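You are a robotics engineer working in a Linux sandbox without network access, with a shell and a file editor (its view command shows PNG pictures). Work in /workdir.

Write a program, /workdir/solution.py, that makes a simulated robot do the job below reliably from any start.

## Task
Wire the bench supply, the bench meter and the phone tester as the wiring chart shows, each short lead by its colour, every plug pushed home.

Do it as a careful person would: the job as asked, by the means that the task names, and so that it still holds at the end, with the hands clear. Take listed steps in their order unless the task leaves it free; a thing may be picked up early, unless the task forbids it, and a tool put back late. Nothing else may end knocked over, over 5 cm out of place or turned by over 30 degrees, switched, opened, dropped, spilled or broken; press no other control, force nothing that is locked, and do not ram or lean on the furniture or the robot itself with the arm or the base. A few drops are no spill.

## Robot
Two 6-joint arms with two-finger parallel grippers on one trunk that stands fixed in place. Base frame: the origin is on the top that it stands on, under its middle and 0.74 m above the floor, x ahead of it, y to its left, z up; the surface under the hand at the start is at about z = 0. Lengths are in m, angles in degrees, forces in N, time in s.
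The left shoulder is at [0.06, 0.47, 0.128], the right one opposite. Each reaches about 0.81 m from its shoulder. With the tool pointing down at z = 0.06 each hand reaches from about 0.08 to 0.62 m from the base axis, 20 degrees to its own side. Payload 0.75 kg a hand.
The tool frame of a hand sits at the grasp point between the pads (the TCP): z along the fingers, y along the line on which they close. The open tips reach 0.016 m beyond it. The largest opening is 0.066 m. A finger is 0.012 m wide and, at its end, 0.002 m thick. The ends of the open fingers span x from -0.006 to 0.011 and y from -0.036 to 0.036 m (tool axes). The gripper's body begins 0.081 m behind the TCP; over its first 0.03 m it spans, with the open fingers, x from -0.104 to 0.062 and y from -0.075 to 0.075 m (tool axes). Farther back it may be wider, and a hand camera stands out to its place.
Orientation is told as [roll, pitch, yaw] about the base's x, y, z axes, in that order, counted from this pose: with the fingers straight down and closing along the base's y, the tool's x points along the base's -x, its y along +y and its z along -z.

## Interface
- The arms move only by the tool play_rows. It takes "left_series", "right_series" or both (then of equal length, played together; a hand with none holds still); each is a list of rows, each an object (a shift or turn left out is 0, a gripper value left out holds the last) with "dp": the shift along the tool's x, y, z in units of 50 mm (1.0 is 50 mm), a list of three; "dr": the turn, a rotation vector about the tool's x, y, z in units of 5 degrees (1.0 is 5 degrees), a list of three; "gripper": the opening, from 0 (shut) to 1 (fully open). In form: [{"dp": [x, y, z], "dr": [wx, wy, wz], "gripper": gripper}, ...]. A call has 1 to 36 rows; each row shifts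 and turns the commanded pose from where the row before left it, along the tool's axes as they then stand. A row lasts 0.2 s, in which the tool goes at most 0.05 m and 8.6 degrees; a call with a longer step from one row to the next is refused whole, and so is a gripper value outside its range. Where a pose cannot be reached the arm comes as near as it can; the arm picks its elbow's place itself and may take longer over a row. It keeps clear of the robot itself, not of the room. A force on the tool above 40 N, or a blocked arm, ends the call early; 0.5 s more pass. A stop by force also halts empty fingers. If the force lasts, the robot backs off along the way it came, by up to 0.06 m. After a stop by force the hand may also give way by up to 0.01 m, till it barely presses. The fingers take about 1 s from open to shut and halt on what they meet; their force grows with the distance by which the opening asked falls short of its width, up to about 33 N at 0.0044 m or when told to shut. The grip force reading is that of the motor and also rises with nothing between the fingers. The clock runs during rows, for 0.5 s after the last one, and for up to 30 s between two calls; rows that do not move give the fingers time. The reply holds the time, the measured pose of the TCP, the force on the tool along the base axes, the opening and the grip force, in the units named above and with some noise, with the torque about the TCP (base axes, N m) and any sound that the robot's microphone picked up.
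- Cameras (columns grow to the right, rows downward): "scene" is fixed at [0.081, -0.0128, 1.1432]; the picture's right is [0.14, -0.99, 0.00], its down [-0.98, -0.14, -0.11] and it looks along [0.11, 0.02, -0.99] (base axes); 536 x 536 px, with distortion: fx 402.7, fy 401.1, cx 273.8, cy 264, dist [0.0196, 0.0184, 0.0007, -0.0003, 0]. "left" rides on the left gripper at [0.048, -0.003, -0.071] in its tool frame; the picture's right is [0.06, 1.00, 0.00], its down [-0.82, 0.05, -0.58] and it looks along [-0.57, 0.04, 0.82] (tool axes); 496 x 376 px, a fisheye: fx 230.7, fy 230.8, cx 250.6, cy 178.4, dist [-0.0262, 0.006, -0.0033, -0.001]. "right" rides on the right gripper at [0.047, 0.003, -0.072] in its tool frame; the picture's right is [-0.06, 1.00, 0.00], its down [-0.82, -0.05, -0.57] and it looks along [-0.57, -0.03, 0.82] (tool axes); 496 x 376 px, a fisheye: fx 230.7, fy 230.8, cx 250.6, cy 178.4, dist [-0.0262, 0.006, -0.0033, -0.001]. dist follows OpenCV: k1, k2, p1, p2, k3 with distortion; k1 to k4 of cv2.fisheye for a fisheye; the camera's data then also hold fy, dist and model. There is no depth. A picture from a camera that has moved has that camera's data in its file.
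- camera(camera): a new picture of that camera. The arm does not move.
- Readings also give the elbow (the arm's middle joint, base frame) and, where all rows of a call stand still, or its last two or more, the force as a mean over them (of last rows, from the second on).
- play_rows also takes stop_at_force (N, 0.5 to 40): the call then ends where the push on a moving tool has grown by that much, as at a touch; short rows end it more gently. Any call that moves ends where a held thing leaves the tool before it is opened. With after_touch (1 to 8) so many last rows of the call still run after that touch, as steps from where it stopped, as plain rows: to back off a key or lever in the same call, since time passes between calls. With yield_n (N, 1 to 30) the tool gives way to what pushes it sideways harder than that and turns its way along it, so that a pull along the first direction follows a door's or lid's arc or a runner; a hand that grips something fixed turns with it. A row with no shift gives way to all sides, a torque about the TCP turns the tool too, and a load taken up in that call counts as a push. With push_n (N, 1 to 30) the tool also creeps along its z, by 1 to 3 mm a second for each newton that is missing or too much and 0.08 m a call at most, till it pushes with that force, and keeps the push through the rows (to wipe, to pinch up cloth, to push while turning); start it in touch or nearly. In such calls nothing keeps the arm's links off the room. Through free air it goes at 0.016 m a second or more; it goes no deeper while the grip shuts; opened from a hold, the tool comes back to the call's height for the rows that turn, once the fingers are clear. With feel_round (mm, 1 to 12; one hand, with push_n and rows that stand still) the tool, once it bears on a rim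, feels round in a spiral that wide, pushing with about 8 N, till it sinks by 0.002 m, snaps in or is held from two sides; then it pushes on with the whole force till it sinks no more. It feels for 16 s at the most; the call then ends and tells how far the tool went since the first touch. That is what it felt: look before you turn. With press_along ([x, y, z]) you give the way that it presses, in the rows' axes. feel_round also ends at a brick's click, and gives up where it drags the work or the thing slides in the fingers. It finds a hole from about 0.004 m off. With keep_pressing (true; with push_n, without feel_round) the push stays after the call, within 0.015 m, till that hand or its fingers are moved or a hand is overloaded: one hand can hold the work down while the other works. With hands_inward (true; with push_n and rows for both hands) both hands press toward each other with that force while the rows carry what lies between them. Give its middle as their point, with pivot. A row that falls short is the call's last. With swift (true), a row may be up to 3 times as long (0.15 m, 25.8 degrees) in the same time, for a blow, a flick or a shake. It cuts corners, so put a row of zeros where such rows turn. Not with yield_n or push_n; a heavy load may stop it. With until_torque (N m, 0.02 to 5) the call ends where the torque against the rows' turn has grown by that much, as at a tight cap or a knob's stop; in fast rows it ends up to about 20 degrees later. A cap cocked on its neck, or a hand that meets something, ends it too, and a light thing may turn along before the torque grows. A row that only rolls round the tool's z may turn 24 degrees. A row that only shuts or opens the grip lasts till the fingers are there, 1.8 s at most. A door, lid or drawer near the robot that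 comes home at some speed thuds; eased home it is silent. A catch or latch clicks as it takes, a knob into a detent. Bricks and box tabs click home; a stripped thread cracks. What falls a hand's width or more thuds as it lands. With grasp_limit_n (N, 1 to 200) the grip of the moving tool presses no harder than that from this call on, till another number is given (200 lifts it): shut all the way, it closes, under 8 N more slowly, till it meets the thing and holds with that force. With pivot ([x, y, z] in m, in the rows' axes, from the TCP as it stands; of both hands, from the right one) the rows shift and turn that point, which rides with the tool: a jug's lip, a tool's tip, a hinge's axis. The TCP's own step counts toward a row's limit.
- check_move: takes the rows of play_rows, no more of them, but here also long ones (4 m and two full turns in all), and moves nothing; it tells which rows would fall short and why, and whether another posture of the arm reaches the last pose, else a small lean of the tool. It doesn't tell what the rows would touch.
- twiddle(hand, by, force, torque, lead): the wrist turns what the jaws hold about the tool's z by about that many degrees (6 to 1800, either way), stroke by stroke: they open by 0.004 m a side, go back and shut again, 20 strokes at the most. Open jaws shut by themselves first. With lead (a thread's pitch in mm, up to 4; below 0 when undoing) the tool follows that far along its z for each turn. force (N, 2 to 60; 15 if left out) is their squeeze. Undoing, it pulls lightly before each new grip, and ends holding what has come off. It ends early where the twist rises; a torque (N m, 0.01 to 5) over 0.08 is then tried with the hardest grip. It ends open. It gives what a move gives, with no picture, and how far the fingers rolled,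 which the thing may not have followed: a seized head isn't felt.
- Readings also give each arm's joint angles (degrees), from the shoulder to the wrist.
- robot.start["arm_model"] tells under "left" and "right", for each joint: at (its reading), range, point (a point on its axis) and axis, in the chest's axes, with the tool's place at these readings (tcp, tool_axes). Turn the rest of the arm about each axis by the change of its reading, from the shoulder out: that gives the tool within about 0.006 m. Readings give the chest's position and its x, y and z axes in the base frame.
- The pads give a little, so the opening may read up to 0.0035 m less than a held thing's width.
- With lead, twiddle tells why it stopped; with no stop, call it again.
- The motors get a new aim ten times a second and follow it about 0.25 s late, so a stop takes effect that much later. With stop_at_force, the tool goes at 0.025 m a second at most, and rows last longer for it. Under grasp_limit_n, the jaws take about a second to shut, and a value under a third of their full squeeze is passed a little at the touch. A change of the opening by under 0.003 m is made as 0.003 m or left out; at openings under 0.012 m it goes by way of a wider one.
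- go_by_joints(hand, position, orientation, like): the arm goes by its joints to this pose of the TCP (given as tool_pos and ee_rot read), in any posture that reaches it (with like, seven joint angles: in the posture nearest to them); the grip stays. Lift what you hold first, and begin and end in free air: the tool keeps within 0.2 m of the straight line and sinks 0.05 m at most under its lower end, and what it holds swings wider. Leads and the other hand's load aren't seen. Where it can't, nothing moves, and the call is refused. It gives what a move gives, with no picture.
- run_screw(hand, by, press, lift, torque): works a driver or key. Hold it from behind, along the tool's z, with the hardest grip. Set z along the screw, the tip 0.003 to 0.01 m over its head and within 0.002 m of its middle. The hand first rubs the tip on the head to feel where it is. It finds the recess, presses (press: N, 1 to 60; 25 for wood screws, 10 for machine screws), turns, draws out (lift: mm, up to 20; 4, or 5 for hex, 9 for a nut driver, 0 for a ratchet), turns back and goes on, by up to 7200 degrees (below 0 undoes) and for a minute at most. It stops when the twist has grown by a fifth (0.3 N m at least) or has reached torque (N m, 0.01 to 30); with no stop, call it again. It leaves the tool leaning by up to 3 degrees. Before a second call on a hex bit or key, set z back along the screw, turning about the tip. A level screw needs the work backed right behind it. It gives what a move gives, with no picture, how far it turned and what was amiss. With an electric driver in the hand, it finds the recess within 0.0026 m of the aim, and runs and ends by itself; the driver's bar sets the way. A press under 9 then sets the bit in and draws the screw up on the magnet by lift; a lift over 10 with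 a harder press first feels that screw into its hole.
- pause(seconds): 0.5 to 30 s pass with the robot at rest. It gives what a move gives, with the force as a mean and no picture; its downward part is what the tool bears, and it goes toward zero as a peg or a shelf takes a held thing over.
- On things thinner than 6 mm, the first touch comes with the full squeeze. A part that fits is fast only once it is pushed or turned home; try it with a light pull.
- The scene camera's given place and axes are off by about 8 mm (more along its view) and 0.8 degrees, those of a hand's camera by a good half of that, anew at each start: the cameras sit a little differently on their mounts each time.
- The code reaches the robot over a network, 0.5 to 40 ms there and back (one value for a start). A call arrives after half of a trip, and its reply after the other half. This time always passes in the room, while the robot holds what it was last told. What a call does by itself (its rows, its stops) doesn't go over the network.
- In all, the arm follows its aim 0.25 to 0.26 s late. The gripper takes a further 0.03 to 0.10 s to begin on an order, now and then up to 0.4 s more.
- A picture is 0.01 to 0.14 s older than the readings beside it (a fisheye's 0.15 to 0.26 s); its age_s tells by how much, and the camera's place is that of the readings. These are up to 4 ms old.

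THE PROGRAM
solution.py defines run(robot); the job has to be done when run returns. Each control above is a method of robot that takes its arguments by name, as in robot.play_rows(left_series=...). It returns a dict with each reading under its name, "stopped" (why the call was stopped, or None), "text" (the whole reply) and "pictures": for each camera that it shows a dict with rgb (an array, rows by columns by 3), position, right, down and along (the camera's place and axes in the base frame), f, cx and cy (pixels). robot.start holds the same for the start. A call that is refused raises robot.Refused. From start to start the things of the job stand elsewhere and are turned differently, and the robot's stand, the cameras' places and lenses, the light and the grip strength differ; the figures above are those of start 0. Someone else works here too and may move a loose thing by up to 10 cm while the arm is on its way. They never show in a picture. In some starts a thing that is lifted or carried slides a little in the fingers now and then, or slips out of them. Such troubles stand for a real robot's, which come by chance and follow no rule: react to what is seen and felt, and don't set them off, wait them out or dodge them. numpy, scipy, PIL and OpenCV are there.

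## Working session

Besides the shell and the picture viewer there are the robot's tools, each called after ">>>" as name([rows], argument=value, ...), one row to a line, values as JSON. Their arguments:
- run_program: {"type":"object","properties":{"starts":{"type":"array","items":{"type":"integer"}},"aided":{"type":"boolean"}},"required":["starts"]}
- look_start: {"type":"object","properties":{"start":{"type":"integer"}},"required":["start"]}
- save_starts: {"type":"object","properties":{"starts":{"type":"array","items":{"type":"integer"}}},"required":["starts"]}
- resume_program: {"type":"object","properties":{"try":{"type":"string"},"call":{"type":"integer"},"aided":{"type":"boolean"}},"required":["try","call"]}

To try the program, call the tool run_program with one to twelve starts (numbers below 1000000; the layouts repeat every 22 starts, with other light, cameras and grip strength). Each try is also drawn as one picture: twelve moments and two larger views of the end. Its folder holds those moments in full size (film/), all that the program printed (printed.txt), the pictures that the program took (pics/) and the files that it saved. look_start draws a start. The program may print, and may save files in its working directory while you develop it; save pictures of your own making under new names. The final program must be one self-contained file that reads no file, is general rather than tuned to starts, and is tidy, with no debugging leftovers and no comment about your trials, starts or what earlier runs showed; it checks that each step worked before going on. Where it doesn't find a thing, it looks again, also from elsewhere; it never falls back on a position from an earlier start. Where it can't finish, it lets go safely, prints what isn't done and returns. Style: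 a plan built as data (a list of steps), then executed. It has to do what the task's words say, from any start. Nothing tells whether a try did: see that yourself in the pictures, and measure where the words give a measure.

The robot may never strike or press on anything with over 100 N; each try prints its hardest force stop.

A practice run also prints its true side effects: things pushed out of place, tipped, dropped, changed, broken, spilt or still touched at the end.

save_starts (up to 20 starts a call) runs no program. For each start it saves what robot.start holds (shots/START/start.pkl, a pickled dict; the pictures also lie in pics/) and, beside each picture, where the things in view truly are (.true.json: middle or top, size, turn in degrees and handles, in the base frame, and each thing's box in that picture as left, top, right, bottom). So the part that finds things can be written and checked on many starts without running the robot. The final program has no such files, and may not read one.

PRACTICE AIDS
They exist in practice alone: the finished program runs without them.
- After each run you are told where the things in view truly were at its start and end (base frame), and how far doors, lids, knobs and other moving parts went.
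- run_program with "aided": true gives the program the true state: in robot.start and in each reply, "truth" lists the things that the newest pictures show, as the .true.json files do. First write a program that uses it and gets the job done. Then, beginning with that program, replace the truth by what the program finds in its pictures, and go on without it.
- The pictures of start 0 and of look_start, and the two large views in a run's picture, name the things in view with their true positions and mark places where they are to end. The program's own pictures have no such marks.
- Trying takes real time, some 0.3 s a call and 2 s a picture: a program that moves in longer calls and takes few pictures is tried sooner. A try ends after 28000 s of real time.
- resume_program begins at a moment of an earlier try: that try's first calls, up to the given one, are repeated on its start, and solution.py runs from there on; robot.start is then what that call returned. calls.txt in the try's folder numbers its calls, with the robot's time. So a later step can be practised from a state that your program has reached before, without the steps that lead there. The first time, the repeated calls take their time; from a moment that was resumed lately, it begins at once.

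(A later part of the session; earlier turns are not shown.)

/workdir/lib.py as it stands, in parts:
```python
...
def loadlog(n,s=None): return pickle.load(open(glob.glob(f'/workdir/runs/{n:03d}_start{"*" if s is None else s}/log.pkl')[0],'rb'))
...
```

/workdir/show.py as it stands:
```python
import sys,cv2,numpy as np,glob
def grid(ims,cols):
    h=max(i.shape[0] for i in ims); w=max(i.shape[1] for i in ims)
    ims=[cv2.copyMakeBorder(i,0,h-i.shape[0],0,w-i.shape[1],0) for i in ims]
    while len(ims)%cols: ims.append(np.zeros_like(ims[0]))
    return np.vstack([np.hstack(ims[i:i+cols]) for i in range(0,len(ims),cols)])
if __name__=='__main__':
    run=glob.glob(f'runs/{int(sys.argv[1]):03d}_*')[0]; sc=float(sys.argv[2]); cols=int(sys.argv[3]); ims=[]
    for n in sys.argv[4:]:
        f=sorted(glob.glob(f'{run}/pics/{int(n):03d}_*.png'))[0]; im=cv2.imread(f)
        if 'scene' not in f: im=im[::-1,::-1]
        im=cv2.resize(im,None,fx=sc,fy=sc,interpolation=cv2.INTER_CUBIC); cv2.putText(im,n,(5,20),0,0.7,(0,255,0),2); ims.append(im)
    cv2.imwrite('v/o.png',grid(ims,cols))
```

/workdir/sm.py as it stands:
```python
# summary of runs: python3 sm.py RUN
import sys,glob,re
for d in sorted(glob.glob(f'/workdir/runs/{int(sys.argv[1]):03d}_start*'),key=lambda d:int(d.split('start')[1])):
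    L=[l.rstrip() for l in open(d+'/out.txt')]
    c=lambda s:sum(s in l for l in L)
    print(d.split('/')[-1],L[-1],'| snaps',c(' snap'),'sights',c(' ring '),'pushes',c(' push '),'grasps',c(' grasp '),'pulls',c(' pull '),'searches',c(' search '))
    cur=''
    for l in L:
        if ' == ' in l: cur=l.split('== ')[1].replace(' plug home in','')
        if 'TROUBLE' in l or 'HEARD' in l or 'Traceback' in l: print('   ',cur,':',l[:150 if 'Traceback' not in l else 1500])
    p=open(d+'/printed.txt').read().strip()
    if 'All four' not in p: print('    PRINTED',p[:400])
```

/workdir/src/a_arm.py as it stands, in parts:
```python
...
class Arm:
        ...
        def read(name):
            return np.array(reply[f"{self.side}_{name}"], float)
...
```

>>> run_program(starts=[1,6,12,16,17,3], aided=true)

```text
start 1: the program ran to its end; ended at 1450 s after 931 calls; force stops 1, the hardest at 44 N; side effects: none; picture: runs/013_start1/film.png
truly, at the start (base frame, m): short yellow lead middle [0.171, 0.103, 0.003]; yellow test plug middle [0.291, 0.112, 0.006], turned -113.0 degrees; yellow test plug middle [0.247, 0.009, 0.006], turned -113.0 degrees; short blue lead middle [0.209, -0.039, 0.003]; blue test plug middle [0.333, -0.046, 0.006], turned -124.0 degrees; blue test plug middle [0.27, -0.139, 0.006], turned -124.0 degrees; short red lead middle [0.203, -0.214, 0.003]; red test plug middle [0.323, -0.199, 0.006], turned -110.0 degrees; red test plug middle [0.284, -0.304, 0.006], turned -110.0 degrees; short black lead middle [0.215, -0.297, 0.003]; black test plug middle [0.327, -0.254, 0.006], turned -97.0 degrees; black test plug middle [0.314, -0.365, 0.006], turned -97.0 degrees; teal sleeve middle [0.326, 0.485, 0.027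], turned -78.0 degrees; power bank leaflet middle [0.575, 0.37, 0.133], turned -90.0 degrees; phone tester middle [0.461, -0.305, 0.047], turned -90.0 degrees; steel cradle middle [0.326, 0.37, 0.012], turned -90.0 degrees
truly, at the end (base frame, m): short yellow lead middle [0.299, -0.166, 0.02]; yellow test plug middle [0.395, -0.062, 0.032], turned -90.0 degrees; yellow test plug middle [0.395, -0.27, 0.032], turned -90.0 degrees; short blue lead middle [0.292, -0.277, 0.016]; blue test plug middle [0.395, -0.205, 0.032], turned -90.0 degrees; blue test plug middle [0.395, -0.34, 0.032], turned -90.0 degrees; short red lead middle [0.291, -0.08, 0.016]; red test plug middle [0.395, -0.022, 0.032], turned -90.0 degrees; red test plug middle [0.395, -0.135, 0.032], turned -90.0 degrees; short black lead middle [0.291, -0.237, 0.015]; black test plug middle [0.395, -0.17, 0.032], turned -90.0 degrees; black test plug middle [0.395, -0.305, 0.032], turned -90.0 degrees; teal sleeve middle [0.326, 0.485, 0.027], turned -78.0 degrees; power bank leaflet middle [0.575, 0.37, 0.133], turned -90.0 degrees; phone tester middle [0.462, -0.305, 0.047], turned -90.0 degrees; steel cradle middle [0.326, 0.37, 0.012], turned -90.0 degrees
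All four leads are wired as the chart shows, with every plug home.

start 6: the program ran to its end; ended at 2692 s after 1700 calls; force stops 0; side effects: ct blue lead b is still touched; picture: runs/013_start6/film.png
truly, at the start (base frame, m): short yellow lead middle [0.128, -0.011, 0.003]; yellow test plug middle [0.229, 0.054, 0.006], turned -85.0 degrees; yellow test plug middle [0.239, -0.058, 0.006], turned -85.0 degrees; short blue lead middle [0.185, -0.133, 0.003]; blue test plug middle [0.304, -0.123, 0.006], turned -113.0 degrees; blue test plug middle [0.26, -0.232, 0.006], turned -113.0 degrees; short red lead middle [0.174, -0.252, 0.003]; red test plug middle [0.25, -0.16, 0.006], turned -69.0 degrees; red test plug middle [0.299, -0.276, 0.006], turned -77.0 degrees; short black lead middle [0.241, -0.455, 0.003]; black test plug middle [0.318, -0.363, 0.006], turned -67.0 degrees; black test plug middle [0.361, -0.466, 0.006], turned -67.0 degrees; teal sleeve middle [0.326, 0.485, 0.027], turned -78.0 degrees; steel cradle middle [0.326, 0.37, 0.012], turned -90.0 degrees; power bank leaflet middle [0.575, 0.37, 0.133], turned -90.0 degrees; black cell shell middle [0.221, 0.48, 0.018], turned -82.0 degrees
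truly, at the end (base frame, m): short yellow lead middle [0.11, 0.055, 0.003]; yellow test plug middle [0.227, 0.054, 0.006], turned -106.0 degrees; yellow test plug middle [0.201, 0.018, 0.006], turned -90.0 degrees; short blue lead middle [0.262, -0.249, 0.029]; blue test plug middle [0.34, -0.31, 0.032], turned -116.0 degrees; blue test plug middle [0.382, -0.202, 0.031], turned 94.0 degrees; short red lead middle [0.306, -0.123, 0.028]; red test plug middle [0.39, -0.016, 0.032], turned -86.0 degrees; red test plug middle [0.395, -0.131, 0.032], turned -90.0 degrees; short black lead middle [0.274, -0.209, 0.016]; black test plug middle [0.395, -0.166, 0.032], turned -90.0 degrees; black test plug middle [0.355, -0.278, 0.032], turned -116.0 degrees; bench supply middle [0.462, -0.166, 0.04], turned -90.0 degrees; phone tester middle [0.415, -0.307, 0.047], turned -116.0 degrees; bench meter middle [0.458, -0.031, 0.04], turned -86.0 degrees; teal sleeve middle [0.326, 0.485, 0.027], turned -78.0 degrees

start 12: the program ran to its end; ended at 1834 s after 1314 calls; force stops 10, the hardest at 40 N; side effects: none; picture: runs/013_start12/film.png
truly, at the start (base frame, m): short yellow lead middle [0.216, 0.027, 0.003]; yellow test plug middle [0.282, 0.128, 0.006], turned -61.0 degrees; yellow test plug middle [0.337, 0.03, 0.006], turned -61.0 degrees; short blue lead middle [0.223, -0.101, 0.003]; blue test plug middle [0.322, -0.033, 0.006], turned -83.0 degrees; blue test plug middle [0.335, -0.145, 0.006], turned -83.0 degrees; short red lead middle [0.203, -0.199, 0.003]; red test plug middle [0.264, -0.095, 0.006], turned -58.0 degrees; red test plug middle [0.323, -0.19, 0.006], turned -58.0 degrees; short black lead middle [0.341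, -0.462, 0.003]; black test plug middle [0.445, -0.4, 0.006], turned -86.0 degrees; black test plug middle [0.452, -0.512, 0.006], turned -86.0 degrees; teal sleeve middle [0.326, 0.485, 0.027], turned -78.0 degrees; power bank leaflet middle [0.575, 0.37, 0.133], turned -90.0 degrees; phone tester middle [0.449, -0.31, 0.047], turned -92.0 degrees; steel cradle middle [0.326, 0.37, 0.012], turned -90.0 degrees
truly, at the end (base frame, m): short yellow lead middle [0.216, 0.027, 0.003]; yellow test plug middle [0.282, 0.128, 0.006], turned -61.0 degrees; yellow test plug middle [0.337, 0.03, 0.006], turned -61.0 degrees; short blue lead middle [0.198, 0.071, 0.004]; blue test plug middle [0.304, 0.092, 0.007], turned 116.0 degrees; blue test plug middle [0.28, 0.036, 0.006], turned 54.0 degrees; short red lead middle [0.29, -0.072, 0.016]; red test plug middle [0.395, -0.016, 0.032], turned -90.0 degrees; red test plug middle [0.394, -0.132, 0.032], turned -93.0 degrees; short black lead middle [0.233, -0.398, 0.003]; black test plug middle [0.303, -0.429, 0.009], turned -130.0 degrees; black test plug middle [0.357, -0.431, 0.006], turned -104.0 degrees; teal sleeve middle [0.326, 0.485, 0.027], turned -78.0 degrees; power bank leaflet middle [0.575, 0.37, 0.133], turned -90.0 degrees; steel cradle middle [0.326, 0.37, 0.012], turned -90.0 degrees; black cell shell middle [0.221, 0.48, 0.018], turned -82.0 degrees
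Not done: black plug home in supply - (it found no way there; nothing moved).
Not done: black plug home in tester - (it found no way there; nothing moved).
Not done: blue plug home in tester ID (it found no way there; nothing moved).
Not done: blue plug home in supply ID (it found no way there; nothing moved).
Not done: yellow plug home in tester + (it found no way there; nothing moved).
Not done: yellow plug home in meter COM (it found no way there; nothing moved).
Not done: red plug home in meter A (it found no way there; nothing moved).
Not done: red plug home in supply + (it found no way there; nothing moved).
Not done: hand clear (it found no way there; nothing moved).

start 16: the program ran to its end; ended at 1266 s after 812 calls; force stops 0; side effects: none; picture: runs/013_start16/film.png
truly, at the start (base frame, m): short yellow lead middle [0.153, 0.05, 0.003]; yellow test plug middle [0.253, 0.116, 0.006], turned -84.0 degrees; yellow test plug middle [0.264, 0.004, 0.006], turned -84.0 degrees; short blue lead middle [0.181, -0.084, 0.003]; blue test plug middle [0.299, -0.056, 0.006], turned -104.0 degrees; blue test plug middle [0.271, -0.165, 0.006], turned -104.0 degrees; short red lead middle [0.241, -0.21, 0.003]; red test plug middle [0.357, -0.176, 0.006], turned -102.0 degrees; red test plug middle [0.334, -0.286, 0.006], turned -101.0 degrees; short black lead middle [0.13, -0.232, 0.003]; black test plug middle [0.251, -0.244, 0.006], turned -123.0 degrees; black test plug middle [0.189, -0.337, 0.006], turned -123.0 degrees; teal sleeve middle [0.326, 0.485, 0.027], turned -78.0 degrees; power bank leaflet middle [0.575, 0.37, 0.133], turned -90.0 degrees; phone tester middle [0.461, -0.305, 0.047], turned -90.0 degrees; steel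 cradle middle [0.326, 0.37, 0.012], turned -90.0 degrees
truly, at the end (base frame, m): short yellow lead middle [0.299, -0.167, 0.024]; yellow test plug middle [0.395, -0.057, 0.032], turned -89.0 degrees; yellow test plug middle [0.395, -0.271, 0.032], turned -90.0 degrees; short blue lead middle [0.292, -0.271, 0.017]; blue test plug middle [0.395, -0.205, 0.032], turned -90.0 degrees; blue test plug middle [0.395, -0.341, 0.032], turned -90.0 degrees; short red lead middle [0.29, -0.077, 0.016]; red test plug middle [0.395, -0.017, 0.032], turned -89.0 degrees; red test plug middle [0.395, -0.135, 0.032], turned -90.0 degrees; short black lead middle [0.292, -0.235, 0.02]; black test plug middle [0.395, -0.17, 0.032], turned 90.0 degrees; black test plug middle [0.395, -0.306, 0.032], turned -90.0 degrees; teal sleeve middle [0.326, 0.485, 0.027], turned -78.0 degrees; power bank leaflet middle [0.575, 0.37, 0.133], turned -90.0 degrees; phone tester middle [0.462, -0.306, 0.047], turned -90.0 degrees; steel cradle middle [0.326, 0.37, 0.012], turned -90.0 degrees
All four leads are wired as the chart shows, with every plug home.

start 17: the program ran to its end; ended at 2776 s after 1700 calls; force stops 1, the hardest at 40 N; side effects: ct blue lead is still touched; picture: runs/013_start17/film.png
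truly, at the start (base frame, m): short yellow lead middle [0.147, -0.021, 0.003]; yellow test plug middle [0.253, 0.037, 0.006], turned -89.0 degrees; yellow test plug middle [0.255, -0.075, 0.006], turned -89.0 degrees; short blue lead middle [0.167, -0.14, 0.003]; blue test plug middle [0.29, -0.121, 0.006], turned -108.0 degrees; blue test plug middle [0.247, -0.229, 0.006], turned -107.0 degrees; short red lead middle [0.213, -0.233, 0.003]; red test plug middle [0.312, -0.167, 0.006], turned -86.0 degrees; red test plug middle [0.326, -0.278, 0.006], turned -85.0 degrees; short black lead middle [0.272, -0.503, 0.003]; black test plug middle [0.347, -0.408, 0.006], turned -66.0 degrees; black test plug middle [0.392, -0.511, 0.006], turned -66.0 degrees; teal sleeve middle [0.326, 0.485, 0.027], turned -78.0 degrees; phone tester middle [0.445, -0.309, 0.047], turned -94.0 degrees; power bank leaflet middle [0.575, 0.37, 0.133], turned -90.0 degrees; steel cradle middle [0.326, 0.37, 0.012], turned -90.0 degrees
truly, at the end (base frame, m): short yellow lead middle [0.303, -0.143, 0.02]; yellow test plug middle [0.393, -0.265, 0.032], turned 82.0 degrees; yellow test plug middle [0.395, -0.027, 0.032], turned 90.0 degrees; short blue lead middle [0.153, -0.364, 0.026]; blue test plug middle [0.259, -0.342, 0.007], turned 118.0 degrees; blue test plug middle [0.241, -0.399, 0.006], turned 67.0 degrees; short red lead middle [0.292, -0.061, 0.015]; red test plug middle [0.395, 0.013, 0.032], turned -90.0 degrees; red test plug middle [0.395, -0.134, 0.032], turned -90.0 degrees; short black lead middle [0.303, -0.284, 0.013]; black test plug middle [0.395, -0.169, 0.032], turned -91.0 degrees; black test plug middle [0.368, -0.448, 0.006], turned -147.0 degrees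; phone tester middle [0.454, -0.31, 0.047], turned -98.0 degrees; teal sleeve middle [0.326, 0.485, 0.027], turned -78.0 degrees; bench supply middle [0.462, -0.17, 0.04], turned -90.0 degrees; power bank leaflet middle [0.575, 0.37, 0.133], turned -90.0 degrees

start 3: the program ran to its end; ended at 1462 s after 928 calls; force stops 0; side effects: none; picture: runs/013_start3/film.png
truly, at the start (base frame, m): short yellow lead middle [0.135, -0.087, 0.003]; yellow test plug middle [0.242, -0.033, 0.006], turned -91.0 degrees; yellow test plug middle [0.242, -0.145, 0.006], turned -91.0 degrees; short blue lead middle [0.241, -0.165, 0.003]; blue test plug middle [0.344, -0.102, 0.006], turned -86.0 degrees; blue test plug middle [0.351, -0.214, 0.006], turned -86.0 degrees; short red lead middle [0.241, -0.313, 0.003]; red test plug middle [0.342, -0.247, 0.006], turned -85.0 degrees; red test plug middle [0.353, -0.358, 0.006], turned -85.0 degrees; short black lead middle [0.308, -0.551, 0.003]; black test plug middle [0.383, -0.457, 0.006], turned -66.0 degrees; black test plug middle [0.428, -0.559, 0.006], turned -66.0 degrees; teal sleeve middle [0.326, 0.435, 0.027], turned -78.0 degrees; black cell shell middle [0.221, 0.43, 0.018], turned -82.0 degrees; steel cradle middle [0.326, 0.32, 0.012], turned -90.0 degrees; phone tester middle [0.458, -0.36, 0.047], turned -87.0 degrees
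truly, at the end (base frame, m): short yellow lead middle [0.3, -0.217, 0.02]; yellow test plug middle [0.395, -0.106, 0.032], turned -89.0 degrees; yellow test plug middle [0.394, -0.324, 0.032], turned -89.0 degrees; short blue lead middle [0.329, -0.282, 0.024]; blue test plug middle [0.395, -0.394, 0.032], turned -90.0 degrees; blue test plug middle [0.395, -0.255, 0.032], turned -90.0 degrees; short red lead middle [0.296, -0.146, 0.016]; red test plug middle [0.395, -0.066, 0.032], turned -90.0 degrees; red test plug middle [0.395, -0.186, 0.032], turned -90.0 degrees; short black lead middle [0.292, -0.291, 0.015]; black test plug middle [0.395, -0.22, 0.032], turned -90.0 degrees; black test plug middle [0.395, -0.359, 0.032], turned -89.0 degrees; teal sleeve middle [0.326, 0.435, 0.027], turned -78.0 degrees; black cell shell middle [0.221, 0.43, 0.018], turned -82.0 degrees; steel cradle middle [0.326, 0.32, 0.012], turned -90.0 degrees; phone tester middle [0.461, -0.359, 0.047], turned -89.0 degrees
All four leads are wired as the chart shows, with every plug home.
```

```bash
cd /workdir; python3 sm.py 13 | cut -c1-200 | head -120
```

```text
013_start1 931 END real s 1176 cpu 69 | snaps 8 sights 8 pushes 105 grasps 16 pulls 7 searches 51
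    ('red',) : 142 TROUBLE the fingers did not get the blue wire alone
    ('red',) : 180 TROUBLE the fingers did not get the blue wire alone
    ('red',) : 218 TROUBLE the fingers did not get the blue wire alone
    black supply - : 443 TROUBLE the arm was stopped: stopped in row 13 (right hand): the force on the tool passed its limit at 44 N (the readings are from after the stop)
    ('blue',) : 561 TROUBLE the fingers did not get the yellow wire alone
    blue tester ID : 651 TROUBLE the fingers did not get the blue wire alone
013_start3 928 END real s 1252 cpu 74 | snaps 8 sights 8 pushes 96 grasps 16 pulls 8 searches 50
    ('red',) : 103 TROUBLE the fingers did not get the yellow wire alone
    ('red',) : 168 TROUBLE the fingers did not get the blue wire alone
    ('red',) : 208 TROUBLE the fingers did not get the blue wire alone
    ('black',) : 345 TROUBLE the fingers did not get the blue wire alone
    ('black',) : 374 TROUBLE the fingers did not get the blue wire alone
    ('black',) : 403 TROUBLE the fingers did not get the blue wire alone
013_start6 1700 END real s 2395 cpu 91 | snaps 5 sights 16 pushes 142 grasps 23 pulls 15 searches 91
    ('red',) : 122 TROUBLE the fingers did not get the blue wire alone
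    ('red',) : 196 TROUBLE the fingers did not get the blue wire alone
    blue supply ID : 950 TROUBLE the fingers did not get the blue wire alone
    blue supply ID : 1031 TROUBLE the fingers did not get the blue wire alone
    blue supply ID : 1108 TROUBLE the fingers did not get the blue wire alone
    blue supply ID : 1185 TROUBLE the fingers did not get the blue wire alone
    blue supply ID : 1632 TROUBLE the pin does not find the hole
    blue supply ID : 1700 Traceback (most recent call last): File "solution.py", line 1374, in run try: _run(Rec(robot)) ~~~~^^^^^^^^^^^^ File "solution.py", line 1334, in run failed = execute(job, wi
    PRINTED 
013_start12 1238 END real s 1167 cpu 91 | snaps 2 sights 2 pushes 28 grasps 18 pulls 9 searches 48
    black supply - : 320 TROUBLE the fingers shut to 0.0 mm, which is not the plug alone
    black supply - : 358 TROUBLE the fingers did not get the black wire alone
    black supply - : 396 TROUBLE the fingers did not get the black wire alone
    black supply - : 434 TROUBLE the fingers did not get the black wire alone
    black supply - : 472 TROUBLE the fingers did not get the black wire alone
    black supply - : 510 TROUBLE the fingers did not get the black wire alone
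    black tester - : 545 TROUBLE the fingers shut to 0.0 mm, which is not the plug alone
    black tester - : 580 TROUBLE the fingers shut to 0.0 mm, which is not the plug alone
    black tester - : 615 TROUBLE the fingers shut to 0.0 mm, which is not the plug alone
    black tester - : 650 TROUBLE the fingers shut to 0.0 mm, which is not the plug alone
    black tester - : 685 TROUBLE the fingers shut to 0.0 mm, which is not the plug alone
    black tester - : 720 TROUBLE the fingers shut to 0.0 mm, which is not the plug alone
    blue tester ID : 855 TROUBLE the fingers did not get the blue wire alone
    blue tester ID : 948 TROUBLE the arm was stopped: stopped in row 2 (right hand): the force on the tool passed its limit at 40 N (the readings are from after the stop);
    blue tester ID : 952 TROUBLE it found no way there; nothing moved
    blue tester ID : 956 TROUBLE it found no way there; nothing moved
    blue tester ID : 959 TROUBLE it found no way there; nothing moved
    blue tester ID : 963 TROUBLE it found no way there; nothing moved
    blue supply ID : 965 TROUBLE it found no way there; nothing moved
    blue supply ID : 967 TROUBLE it found no way there; nothing moved
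    blue supply ID : 970 TROUBLE it found no way there; nothing moved
    blue supply ID : 972 TROUBLE it found no way there; nothing moved
    blue supply ID : 976 TROUBLE it found no way there; nothing moved
    blue supply ID : 980 TROUBLE it found no way there; nothing moved
    ('yellow',) : 984 TROUBLE it found no way there; nothing moved
    ('yellow',) : 988 TROUBLE it found no way there; nothing moved
    ('yellow',) : 992 TROUBLE it found no way there; nothing moved
    yellow tester + : 996 TROUBLE it found no way there; nothing moved
    yellow tester + : 1000 TROUBLE it found no way there; nothing moved
    yellow tester + : 1004 TROUBLE it found no way there; nothing moved
    yellow tester + : 1008 TROUBLE it found no way there; nothing moved
    yellow tester + : 1012 TROUBLE it found no way there; nothing moved
    yellow tester + : 1016 TROUBLE it found no way there; nothing moved
    yellow meter COM : 1020 TROUBLE it found no way there; nothing moved
    yellow meter COM : 1024 TROUBLE it found no way there; nothing moved
    yellow meter COM : 1028 TROUBLE it found no way there; nothing moved
    yellow meter COM : 1032 TROUBLE it found no way there; nothing moved
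    yellow meter COM : 1036 TROUBLE it found no way there; nothing moved
    yellow meter COM : 1040 TROUBLE it found no way there; nothing moved
    red meter A : 1044 TROUBLE it found no way there; nothing moved
    red meter A : 1048 TROUBLE it found no way there; nothing moved
    red meter A : 1052 TROUBLE it found no way there; nothing moved
    red meter A : 1055 TROUBLE it found no way there; nothing moved
    red meter A : 1059 TROUBLE it found no way there; nothing moved
    red meter A : 1063 TROUBLE it found no way there; nothing moved
    yellow meter COM : 1067 TROUBLE it found no way there; nothing moved
    yellow meter COM : 1071 TROUBLE it found no way there; nothing moved
    yellow meter COM : 1075 TROUBLE it found no way there; nothing moved
    yellow meter COM : 1079 TROUBLE it found no way there; nothing moved
    yellow meter COM : 1083 TROUBLE it found no way there; nothing moved
    yellow meter COM : 1087 TROUBLE it found no way there; nothing moved
    red supply + : 1091 TROUBLE it found no way there; nothing moved
    red supply + : 1095 TROUBLE it found no way there; nothing moved
    red supply + : 1099 TROUBLE it found no way there; nothing moved
    red supply + : 1103 TROUBLE it found no way there; nothing moved
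    red supply + : 1107 TROUBLE it found no way there; nothing moved
    red supply + : 1111 TROUBLE it found no way there; nothing moved
    black supply - : 1115 TROUBLE it found no way there; nothing moved
    black supply - : 1119 TROUBLE it found no way there; nothing moved
    black supply - : 1123 TROUBLE it found no way there; nothing moved
    black supply - : 1127 TROUBLE it found no way there; nothing moved
    black supply - : 1131 TROUBLE it found no way there; nothing moved
    black supply - : 1135 TROUBLE it found no way there; nothing moved
    blue supply ID : 1139 TROUBLE it found no way there; nothing moved
    blue supply ID : 1143 TROUBLE it found no way there; nothing moved
    blue supply ID : 1147 TROUBLE it found no way there; nothing moved
    blue supply ID : 1151 TROUBLE it found no way there; nothing moved
    blue supply ID : 1155 TROUBLE it found no way there; nothing moved
    blue supply ID : 1159 TROUBLE it found no way there; nothing moved
    yellow tester + : 1163 TROUBLE it found no way there; nothing moved
    yellow tester + : 1167 TROUBLE it found no way there; nothing moved
    yellow tester + : 1171 TROUBLE it found no way there; nothing moved
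    yellow tester + : 1175 TROUBLE it found no way there; nothing moved
    yellow tester + : 1179 TROUBLE it found no way there; nothing moved
    yellow tester + : 1182 TROUBLE it found no way there; nothing moved
    black tester - : 1185 TROUBLE it found no way there; nothing moved
    black tester - : 1188 TROUBLE it found no way there; nothing moved
    black tester - : 1192 TROUBLE it found no way there; nothing moved
    black tester - : 1196 TROUBLE it found no way there; nothing moved
    black tester - : 1200 TROUBLE it found no way there; nothing moved
    black tester - : 1204 TROUBLE it found no way there; nothing moved
    blue tester ID : 1208 TROUBLE it found no way there; nothing moved
    blue tester ID : 1212 TROUBLE it found no way there; nothing moved
    blue tester ID : 1216 TROUBLE it found no way there; nothing moved
    blue tester ID : 1220 TROUBLE it found no way there; nothing moved
    blue tester ID : 1223 TROUBLE it found no way there; nothing moved
    blue tester ID : 1226 TROUBLE it found no way there; nothing moved
    hand clear : 1229 TROUBLE it found no way there; nothing moved
    hand clear : 1232 TROUBLE it found no way there; nothing moved
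    hand clear : 1235 TROUBLE it found no way there; nothing moved
    PRINTED Not done: black plug home in supply - (it found no way there; nothing moved).
Not done: black plug home in tester - (it found no way there; nothing moved).
Not done: blue plug home in tester ID (it found no way there; nothing moved).
Not done: blue plug home in supply ID (it found no way there; nothing moved).
Not done: yellow plug home in tester + (it found no way there; nothing moved).
```

```bash
cd /workdir && cat > sm.py <<'E'
import sys,glob,re,os
for d in sorted(glob.glob(f'/workdir/runs/{int(sys.argv[1]):03d}_*'),key=lambda d:int(d.split('start')[1])):
    if len(sys.argv)>2 and d.split('start')[1] not in sys.argv[2:]: continue
    if not os.path.exists(d+'/out.txt'): print(d,'no out'); continue
    T=open(d+'/out.txt').read().splitlines()
    c=lambda w:sum(1 for l in T if re.match(r'\d+ '+w,l))
    print(d.split('/')[-1],T[-1],'| snaps',sum('snap' in l for l in T),'sights',c('ring'),'pushes',c('push'),'grasps',c('grasp'),'pulls',c('pull'),'searches',c('search'))
    cur='';n=0;last=None
    for l in T:
        if ' == ' in l: cur=l.split(' == ')[1].replace('plug home in ','')
        if 'TROUBLE' in l or 'Traceback' in l or 'HEARD' in l:
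            key=l.split(' ',1)[1][:40]
            if key==last: print('    ..',l.split()[0],end='') if n<14 else None; n+=0.5; continue
            last=key; n+=1
            if n<14: print('\n   ',cur,':',l[:130] if 'Trace' not in l else l[-200:],end='')
    print()
E
grep -h -A2 " pull " runs/013_*/out.txt | grep -v '^--' | paste - - - | awk '{$1=$1};1' | sed 's/wish.*to/to/' | cut -c1-170 | head -70
```

```text
112 pull blue 5 5 False [0.328 -0.047 0.006] to [0.313 0.068 0.] 0 118 grasp [0.4 -0. 0. 0.2 -0.3 0.] 119 width 0.0025
137 pull blue 5 4 False [0.267 -0.139 0.006] to [0.313 0.032 0.] 0 141 grasp [0. 0.9 0.5 0.1 -0.2 -0.1] 142 width 0.0097
175 pull blue 6 4 False [0.266 -0.139 0.005] to [0.313 0.032 0.] 0 179 grasp [0. 0.8 0.5 0.1 -0.1 0.1] 180 width 0.009
213 pull blue 5 5 False [0.266 -0.139 0.006] to [0.313 0.032 0.] 0 217 grasp [0. 0.5 0.4 0.1 0.1 -0.3] 218 width 0.0094
549 pull yellow 6 4 False [0.244 0.01 0.006] to [0.175 -0.341 0.] 0 560 grasp [0. 0.4 0.7 0.3 0.6 -0.] 561 width 0.0094
639 pull blue 14 12 False [0.266 -0.139 0.005] to [0.187 -0.125 0.] 0 650 grasp [0.3 0.6 0.6 0.1 0.2 0.] 651 width 0.0091
675 pull blue 13 13 False [0.265 -0.139 0.005] to [0.175 -0.113 0.] 0 688 grasp [0.4 0.9 0.6 -0. -0. 0.] 689 width 0.0031
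79 pull blue 5 5 False [0.323 -0.043 0.006] to [0.315 0.059 0.] 0 85 grasp [0.2 0.3 0.4 0.1 -0.1 0.3] 86 width 0.0027
104 pull blue 6 4 False [0.334 -0.151 0.006] to [0.279 0.023 0.] 0 109 grasp [-0.2 -0.2 0.6 0.1 0. -0.1] 110 width 0.003
274 pull black 30 26 True [0.436 -0.412 0.006] to [0.305 -0.384 0.] 0 283 grasp [-0.4 -0. 0.5 -0.1 -0.6 -0.1] 284 width 0.003
344 pull black 5 4 False [0.296 -0.435 0.006] to [0.293 -0.384 0.] 0 357 grasp [0.1 -0.3 13.3 -0.1 0.4 0.2] 358 width 0.0
382 pull black 6 5 False [0.296 -0.435 0.006] to [0.293 -0.384 0.] 0 395 grasp [-0.9 -0.2 13.8 -0. 0.3 -0.1] 396 width 0.0
420 pull black 4 4 False [0.296 -0.435 0.006] to [0.293 -0.384 0.] 0 433 grasp [-1.5 -0.8 14.5 -0.2 0.6 0.1] 434 width 0.0
458 pull black 6 5 False [0.296 -0.435 0.006] to [0.293 -0.384 0.] 0 471 grasp [-1.4 -0.7 15.3 -0.1 0.5 -0.1] 472 width 0.0008
496 pull black 6 5 False [0.296 -0.435 0.006] to [0.293 -0.384 0.] 0 509 grasp [-1.6 -0.4 15.6 0. 0.6 0.] 510 width 0.0
837 pull blue 6 4 False [0.308 0.083 0.005] to [0.293 0.073 0.] 35 854 grasp [-29.5 -141. 146.5 -18.8 -12.1 33.2] 855 width 0.0
79 pull yellow 5 5 False [0.251 0.012 0.006] to [0.242 0.083 0.] 0 86 grasp [0.1 -0.7 0.5 0.8 -0.1 -0.1] 87 width 0.0025
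114 pull blue 14 12 False [0.262 -0.156 0.005] to [0.17 -0.097 0.] 0 124 grasp [0.3 -1. 0.2 1.1 -0.3 -0.2] 125 width 0.0032
143 pull blue 6 5 False [0.283 -0.049 0.006] to [0.17 -0.061 0.] 0 152 grasp [-0. -1. 0.2 1.2 -0.2 0.4] 153 width 0.0154
177 pull blue 4 4 False [0.281 -0.051 0.005] to [0.17 -0.061 0.] 0 183 grasp [-0.2 0.1 0.2 0.7 0. -0.2] 184 width 0.003
211 pull black 7 4 False [0.244 -0.234 0.006] to [0.182 -0.289 0.] 0 216 grasp [-0.1 -0.1 -0. 0.6 -0.2 -0.3] 217 width 0.0078
241 pull black 7 6 False [0.243 -0.235 0.006] to [0.182 -0.289 0.] 0 247 grasp [-0.9 0.8 0.5 0.2 0.1 -0.] 248 width 0.003
70 pull yellow 5 5 False [0.247 -0.073 0.005] to [0.247 0.077 0.] 0 74 grasp [0.8 -0.3 0.2 0. -0. 0.1] 75 width 0.003
102 pull blue 5 4 False [0.239 -0.226 0.006] to [0.235 -0.379 0.] 0 111 grasp [-0.6 -0.3 0.3 -0.1 -0.1 0.3] 112 width 0.003
130 pull blue 5 4 False [0.27 -0.136 0.006] to [0.235 -0.343 0.] 0 140 grasp [1. -0.3 0.4 0.3 0. 0.] 141 width 0.0033
343 pull blue 5 4 False [0.234 -0.398 0.006] to [0.166 -0.431 0.] -35 356 grasp [-28.7 -25.8 79.9 0.4 0.6 18.5] 357 width 0.0
381 pull blue 4 4 False [0.234 -0.398 0.006] to [0.178 -0.407 0.] -35 394 grasp [-28.9 -26.7 82.4 0.5 0.3 18.9] 395 width 0.0
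419 pull blue 6 4 False [0.234 -0.398 0.006] to [0.178 -0.407 0.] -35 432 grasp [-28.9 -27.9 84.4 0.6 -0.3 19.2] 433 width 0.0
667 pull black 4 4 False [0.387 -0.507 0.006] to [0.31 -0.467 0.] 0 680 grasp [10.8 36.2 87.8 0.4 0.1 17.2] 681 width 0.0
705 pull black 6 4 False [0.388 -0.507 0.006] to [0.31 -0.467 0.] 0 718 grasp [11. 37.7 87.5 0.6 0.1 17.2] 719 width 0.0
743 pull black 6 5 False [0.388 -0.507 0.006] to [0.31 -0.467 0.] 0 756 grasp [10.9 36.9 88.5 0.5 0.3 17.2] 757 width 0.0
781 pull black 4 4 False [0.388 -0.507 0.006] to [0.31 -0.467 0.] 0 794 grasp [10. 37. 89.8 0.2 -0.1 17.1] 795 width 0.0
819 pull black 7 5 False [0.387 -0.507 0.006] to [0.31 -0.467 0.] 0 832 grasp [10.8 36.2 89. 0.2 0.2 16.9] 833 width 0.0
857 pull black 4 4 False [0.387 -0.507 0.006] to [0.31 -0.467 0.] 0 870 grasp [10.3 37.8 88.7 0.7 0. 17.] 871 width 0.0
1457 pull yellow 4 4 False [0.24 0.057 0.006] to [0.214 0.013 0.] 0 1470 grasp [1.1 0. -0.2 -0.6 0.1 -0.] 1471 width 0.003
97 pull yellow 6 4 False [0.243 -0.146 0.005] to [0.216 -0.065 0.] 0 102 grasp [0.3 1. 0.4 0.6 -0.4 0.] 103 width 0.0091
127 pull yellow 5 4 False [0.243 -0.146 0.005] to [0.216 -0.065 0.] 0 133 grasp [-0.4 0.2 0.2 0.3 -0.4 -0.1] 134 width 0.0027
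161 pull blue 6 5 False [0.345 -0.103 0.006] to [0.324 0.019 0.] 0 167 grasp [-0.3 -0.3 0.4 0.8 -0.5 0.1] 168 width 0.0083
201 pull blue 5 5 False [0.346 -0.105 0.006] to [0.324 0.019 0.] 0 207 grasp [-0.3 -0.3 0.4 0.3 -0.2 -0.1] 208 width 0.009
340 pull blue 7 4 False [0.352 -0.215 0.006] to [0.324 -0.149 0.] 0 344 grasp [0.7 -0.2 0.5 0. -0.3 -0.4] 345 width 0.0127
369 pull blue 7 6 False [0.353 -0.215 0.006] to [0.324 -0.137 0.] 0 373 grasp [0.5 -0.5 0.3 0. -0. -0.3] 374 width 0.0104
398 pull blue 6 4 False [0.353 -0.215 0.006] to [0.324 -0.137 0.] 0 402 grasp [0.1 -0.1 0.4 0.1 -0.2 -0.2] 403 width 0.0056
490 pull black 28 23 True [0.39 -0.488 0.006] to [0.324 -0.377 0.] -35 500 grasp [0.6 -0.6 0.7 -0.1 -0.3 0.] 501 width 0.0031
70 pull yellow 6 4 False [0.223 -0.051 0.005] to [0.183 0.024 0.] 0 82 grasp [0.8 0.8 0.9 0.6 0. -0.] 83 width 0.0043
110 pull blue 5 4 False [0.247 -0.223 0.006] to [0.231 -0.348 0.] 0 121 grasp [0.6 1.3 0.7 0.3 -0. -0.1] 122 width 0.0112
155 pull blue 6 4 False [0.247 -0.223 0.006] to [0.231 -0.348 0.] 0 166 grasp [0.4 0.7 0.7 0.2 -0.2 -0.2] 167 width 0.0019
185 pull blue 4 4 False [0.289 -0.116 0.006] to [0.255 -0.312 0.] 0 195 grasp [0.6 0.5 0.6 0.3 -0.3 0.] 196 width 0.0071
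229 pull blue 5 5 False [0.288 -0.116 0.005] to [0.243 -0.312 0.] 0 240 grasp [0.7 0.3 0.6 0.4 0.4 -0.] 241 width 0.0031
259 pull blue 5 4 False [0.238 -0.292 0.006] to [0.243 -0.324 0.] 0 270 grasp [0.1 0.1 0.4 -0.3 0.3 0.1] 271 width 0.0037
483 pull blue 9 5 True [0.204 -0.247 0.006] to [0.162 -0.216 0.] 0 496 grasp [0.4 0.4 0.8 1.1 -0.7 -0.2] 497 width 0.0031
515 pull blue 85 5 False [0.21 -0.265 0.006] to [0.162 -0.252 0.] 0 526 grasp [-0.2 -0.7 0.6 0.3 -0.2 0.2] 527 width 0.0031
649 pull black 24 21 True [0.344 -0.43 0.006] to [0.306 -0.312 0.] 0 662 grasp [0.7 0.2 1. 0.3 -0.1 -0.2] 663 width 0.0031
855 pull blue 8 6 False [0.165 -0.193 0.006] to [0.178 -0.186 0.] 0 868 grasp [-0.6 -1.4 0.8 0.9 -0.1 0.] 869 width 0.0031
936 pull blue 37 33 True [0.38 -0.35 0.006] to [0.31 -0.21 0.] 70 949 grasp [-0.7 -1. 0.8 0.9 -0.8 0.1] 950 width 0.0096
1017 pull blue 36 31 True [0.38 -0.35 0.006] to [0.31 -0.234 0.] 35 1030 grasp [-0.7 -1.2 0.5 0.8 -1. 0.] 1031 width 0.0096
1094 pull blue 37 33 True [0.383 -0.351 0.006] to [0.274 -0.27 0.] 70 1107 grasp [-0.6 -0.3 0.7 0.8 -0.7 0.] 1108 width 0.009
1171 pull blue 37 32 True [0.381 -0.351 0.006] to [0.274 -0.27 0.] 70 1184 grasp [-1. -1.2 0.8 1. -1.4 0.2] 1185 width 0.0081
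1209 pull blue 37 32 True [0.384 -0.333 0.006] to [0.274 -0.27 0.] 70 1222 grasp [-0.9 -1.1 0.5 0.8 -1.2 -0.] 1223 width 0.004
```

```bash
cd /workdir && cat > cl.py <<'E'
import sys
from lib import *
n,st,a,b=map(int,sys.argv[1:5]); L=loadlog(n,st)
for i in range(a,b+1):
    l=L[i]; r=l['r']; k=l.get('k',{})
    if l['name']=='camera': print(i,'camera'); continue
    rows=k.get('right_series',[])
    t=r.get('text','')
    extra=[x for x in t.splitlines() if not any(x.startswith(p) for p in ('clock','left_','right_','chest'))]
    print(i,l['name'][:4],len(rows),rows[-1].get('gripper','') and round(rows[-1].get('gripper'),2) if rows else '',k.get('grasp_limit_n',''),round(r['clock'],1),r['right_tool_pos'],r['right_ee_rot'],np.round(r['right_force']),r['right_gripper_width'],r['right_grip_force'],np.round(r['right_joint angles'])[[0,1,3,4,5,6]] if len(sys.argv)>5 else '',' '.join(extra)[:260])
E
python3 cl.py 13 1 140 146; python3 cl.py 13 17 340 360 j
```

```text
140 play 7   220.4 [0.2402, -0.1068, 0.0317] [1.1, 1.8, -48.7] [1. 2. 5.] 0.0146 0.0  right joints allow a turn about the tool's z of: [60.0, -280.0]
141 play 6   222.1 [0.2403, -0.106, 0.0186] [1.1, 1.5, -48.6] [2. 2. 7.] 0.0146 0.0  right joints allow a turn about the tool's z of: [60.0, -280.0]
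142 play 5 0.0 4 228.4 [0.2387, -0.1073, 0.0185] [0.7, 1.4, -48.5] [-1. -3. 10.] 0.0097 2.6  right joints allow a turn about the tool's z of: [60.0, -280.0]
143 play 4   229.8 [0.2384, -0.108, 0.0188] [0.5, 1.4, -48.5] [-2. -5.  0.] 0.0017 29.4  right joints allow a turn about the tool's z of: [60.0, -280.0]
144 play 5 0.3 200 231.5 [0.2385, -0.1069, 0.0189] [0.8, 1.4, -48.6] [ 0. -0. -1.] 0.0198 0.1  right joints allow a turn about the tool's z of: [60.0, -280.0]
145 play 10   234.0 [0.2329, -0.1008, 0.0887] [0.7, 1.6, -48.6] [ 0. -1. -6.] 0.0198 0.0  right joints allow a turn about the tool's z of: [60.0, -280.0]
146 play 12 1.0  237.0 [0.276, -0.2456, 0.1579] [2.0, 0.4, -3.6] [6. 7. 1.] 0.066 0.1  right joints allow a turn about the tool's z of: [120.0, -220.0]
340 camera
341 play 9 1.0  551.9 [0.1504, -0.4338, 0.1588] [-1.3, -1.6, -1.6] [4. 3. 1.] 0.0659 0.2 [ 26. -54. 143.  -2.  90.  27.] right joints allow a turn about the tool's z of: [150.0, -200.0] stops so far: 1, the hardest at 40 N
342 play 5 1.0 200 553.5 [0.1503, -0.4339, 0.1586] [-1.3, -1.6, -1.6] [3. 3. 2.] 0.0659 0.1 [ 26. -54. 143.  -2.  90.  27.] right joints allow a turn about the tool's z of: [150.0, -200.0] stops so far: 1, the hardest at 40 N
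343 camera
344 play 9 0.23  555.0 [0.1796, -0.4071, 0.103] [-0.7, -1.8, -16.6] [-0. -1.  4.] 0.0152 0.1 [ 30. -41. 149.  -2.  72.  48.] right hand out of reach, approached as far as the arm can: row 4 (row 4: the arm would meet the robot's body; short by 0.019 m and 4.0 degrees) right joints allow a turn about the tool's z of: [120.0, -220.0] stops so far: 1, the hardest at 40 N
345 play 5 0.23 200 556.5 [0.1794, -0.4072, 0.1027] [-0.7, -1.7, -16.6] [-0. -2.  4.] 0.0152 0.1 [ 30. -41. 149.  -2.  72.  48.] right joints allow a turn about the tool's z of: [120.0, -220.0] stops so far: 1, the hardest at 40 N
346 play 15   559.1 [0.1713, -0.4148, 0.1026] [-0.9, -1.8, -12.5] [-1. -2.  5.] 0.0152 0.0 [ 29. -44. 150.  -2.  74.  42.] right hand out of reach, approached as far as the arm can: row 10 (row 10: the arm would meet the robot's body; short by 0.007 m and 1.0 degrees) right joints allow a turn about the tool's z of: [10.0, -40.0] stops so far: 1, the hardest at 40 N
347 play 3   559.8 [0.1712, -0.4148, 0.1024] [-0.9, -1.8, -12.5] [-0. -3.  4.] 0.0152 0.0 [ 29. -44. 150.  -2.  73.  42.] right hand out of reach, approached as far as the arm can: row 1 (row 1: the arm would meet the robot's body; short by 0.012 m and 0.0 degrees) right joints allow a turn about the tool's z of: [10.0, -40.0] stops so far: 1, the hardest at 40 N
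348 play 3   561.0 [0.171, -0.4149, 0.1021] [-0.9, -1.7, -12.5] [-1. -2.  4.] 0.0152 0.0 [ 29. -44. 150.  -2.  73.  42.] right joints allow a turn about the tool's z of: [0.0, -40.0] stops so far: 1, the hardest at 40 N
349 play 3   562.1 [0.1707, -0.415, 0.1017] [-1.0, -1.7, -12.5] [-1. -2.  3.] 0.0152 0.1 [ 29. -44. 150.  -2.  73.  42.] right joints allow a turn about the tool's z of: [130.0, -210.0] stops so far: 1, the hardest at 40 N
350 play 22   567.0 [0.187, -0.4, 0.0943] [-0.1, -1.5, -12.5] [ 1. -1.  5.] 0.0152 0.0 [ 30. -38. 149.  -1.  68.  43.] right joints allow a turn about the tool's z of: [130.0, -210.0] stops so far: 1, the hardest at 40 N
351 play 3   568.2 [0.1776, -0.4123, 0.0951] [-0.5, -1.2, -12.5] [6. 4. 1.] 0.0152 0.1 [ 28. -42. 151.  -1.  71.  41.] right joints allow a turn about the tool's z of: [0.0, -60.0] stops so far: 1, the hardest at 40 N
352 play 3   568.9 [0.1773, -0.4125, 0.0948] [-0.5, -1.2, -12.6] [5. 4. 2.] 0.0152 0.1 [ 28. -42. 151.  -1.  71.  41.] right hand out of reach, approached as far as the arm can: row 1 (row 1: the arm would meet the robot's body; short by 0.003 m and 0.0 degrees) right joints allow a turn about the tool's z of: [0.0, -60.0] stops so far: 1, the hardest at 40 N
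353 play 3   570.1 [0.1771, -0.4126, 0.0946] [-0.5, -1.1, -12.6] [5. 4. 1.] 0.0152 0.1 [ 28. -42. 151.  -1.  71.  41.] right joints allow a turn about the tool's z of: [0.0, -60.0] stops so far: 1, the hardest at 40 N
354 play 3   571.2 [0.1767, -0.4128, 0.094] [-0.5, -1.1, -12.6] [5. 3. 1.] 0.0152 0.0 [ 28. -42. 151.  -1.  71.  41.] right joints allow a turn about the tool's z of: [0.0, -60.0] stops so far: 1, the hardest at 40 N
355 play 3   572.4 [0.1765, -0.4129, 0.0939] [-0.5, -1.1, -12.6] [ 4.  3. -0.] 0.0152 0.1 [ 28. -42. 151.  -1.  71.  41.] right joints allow a turn about the tool's z of: [0.0, -60.0] stops so far: 1, the hardest at 40 N
356 play 3   573.5 [0.1764, -0.413, 0.0938] [-0.6, -1.1, -12.6] [4. 2. 1.] 0.0152 0.0 [ 28. -42. 151.  -1.  71.  41.] right joints allow a turn about the tool's z of: [0.0, -60.0] stops so far: 1, the hardest at 40 N
357 play 5 0.0 4 575.6 [0.1767, -0.4135, 0.0939] [-0.6, -1.1, -12.3] [-1. -0.  0.] 0.0 5.5 [ 28. -42. 151.  -1.  71.  40.] right joints allow a turn about the tool's z of: [130.0, -210.0] stops so far: 1, the hardest at 40 N
358 play 6   577.4 [0.1781, -0.4311, 0.1776] [-0.6, -1.1, 5.4] [ 0. -0. -6.] 0.0 5.7 [ 20. -47. 137.  -1.  89.  14.] right joints allow a turn about the tool's z of: [160.0, -190.0] stops so far: 1, the hardest at 40 N
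359 play 5 0.3 200 579.3 [0.1784, -0.431, 0.1781] [-0.6, -1.2, 5.4] [ 2.  0. -5.] 0.02 0.1 [ 20. -47. 137.  -1.  89.  14.] right joints allow a turn about the tool's z of: [160.0, -190.0] stops so far: 1, the hardest at 40 N
360 play 6   581.0 [0.1787, -0.4501, 0.2721] [-0.8, -2.5, 23.1] [-4.  0. -6.] 0.02 0.1 [ 10. -46. 118.  -0. 105. -13.] right joints allow a turn about the tool's z of: [190.0, -160.0] stops so far: 1, the hardest at 40 N
```

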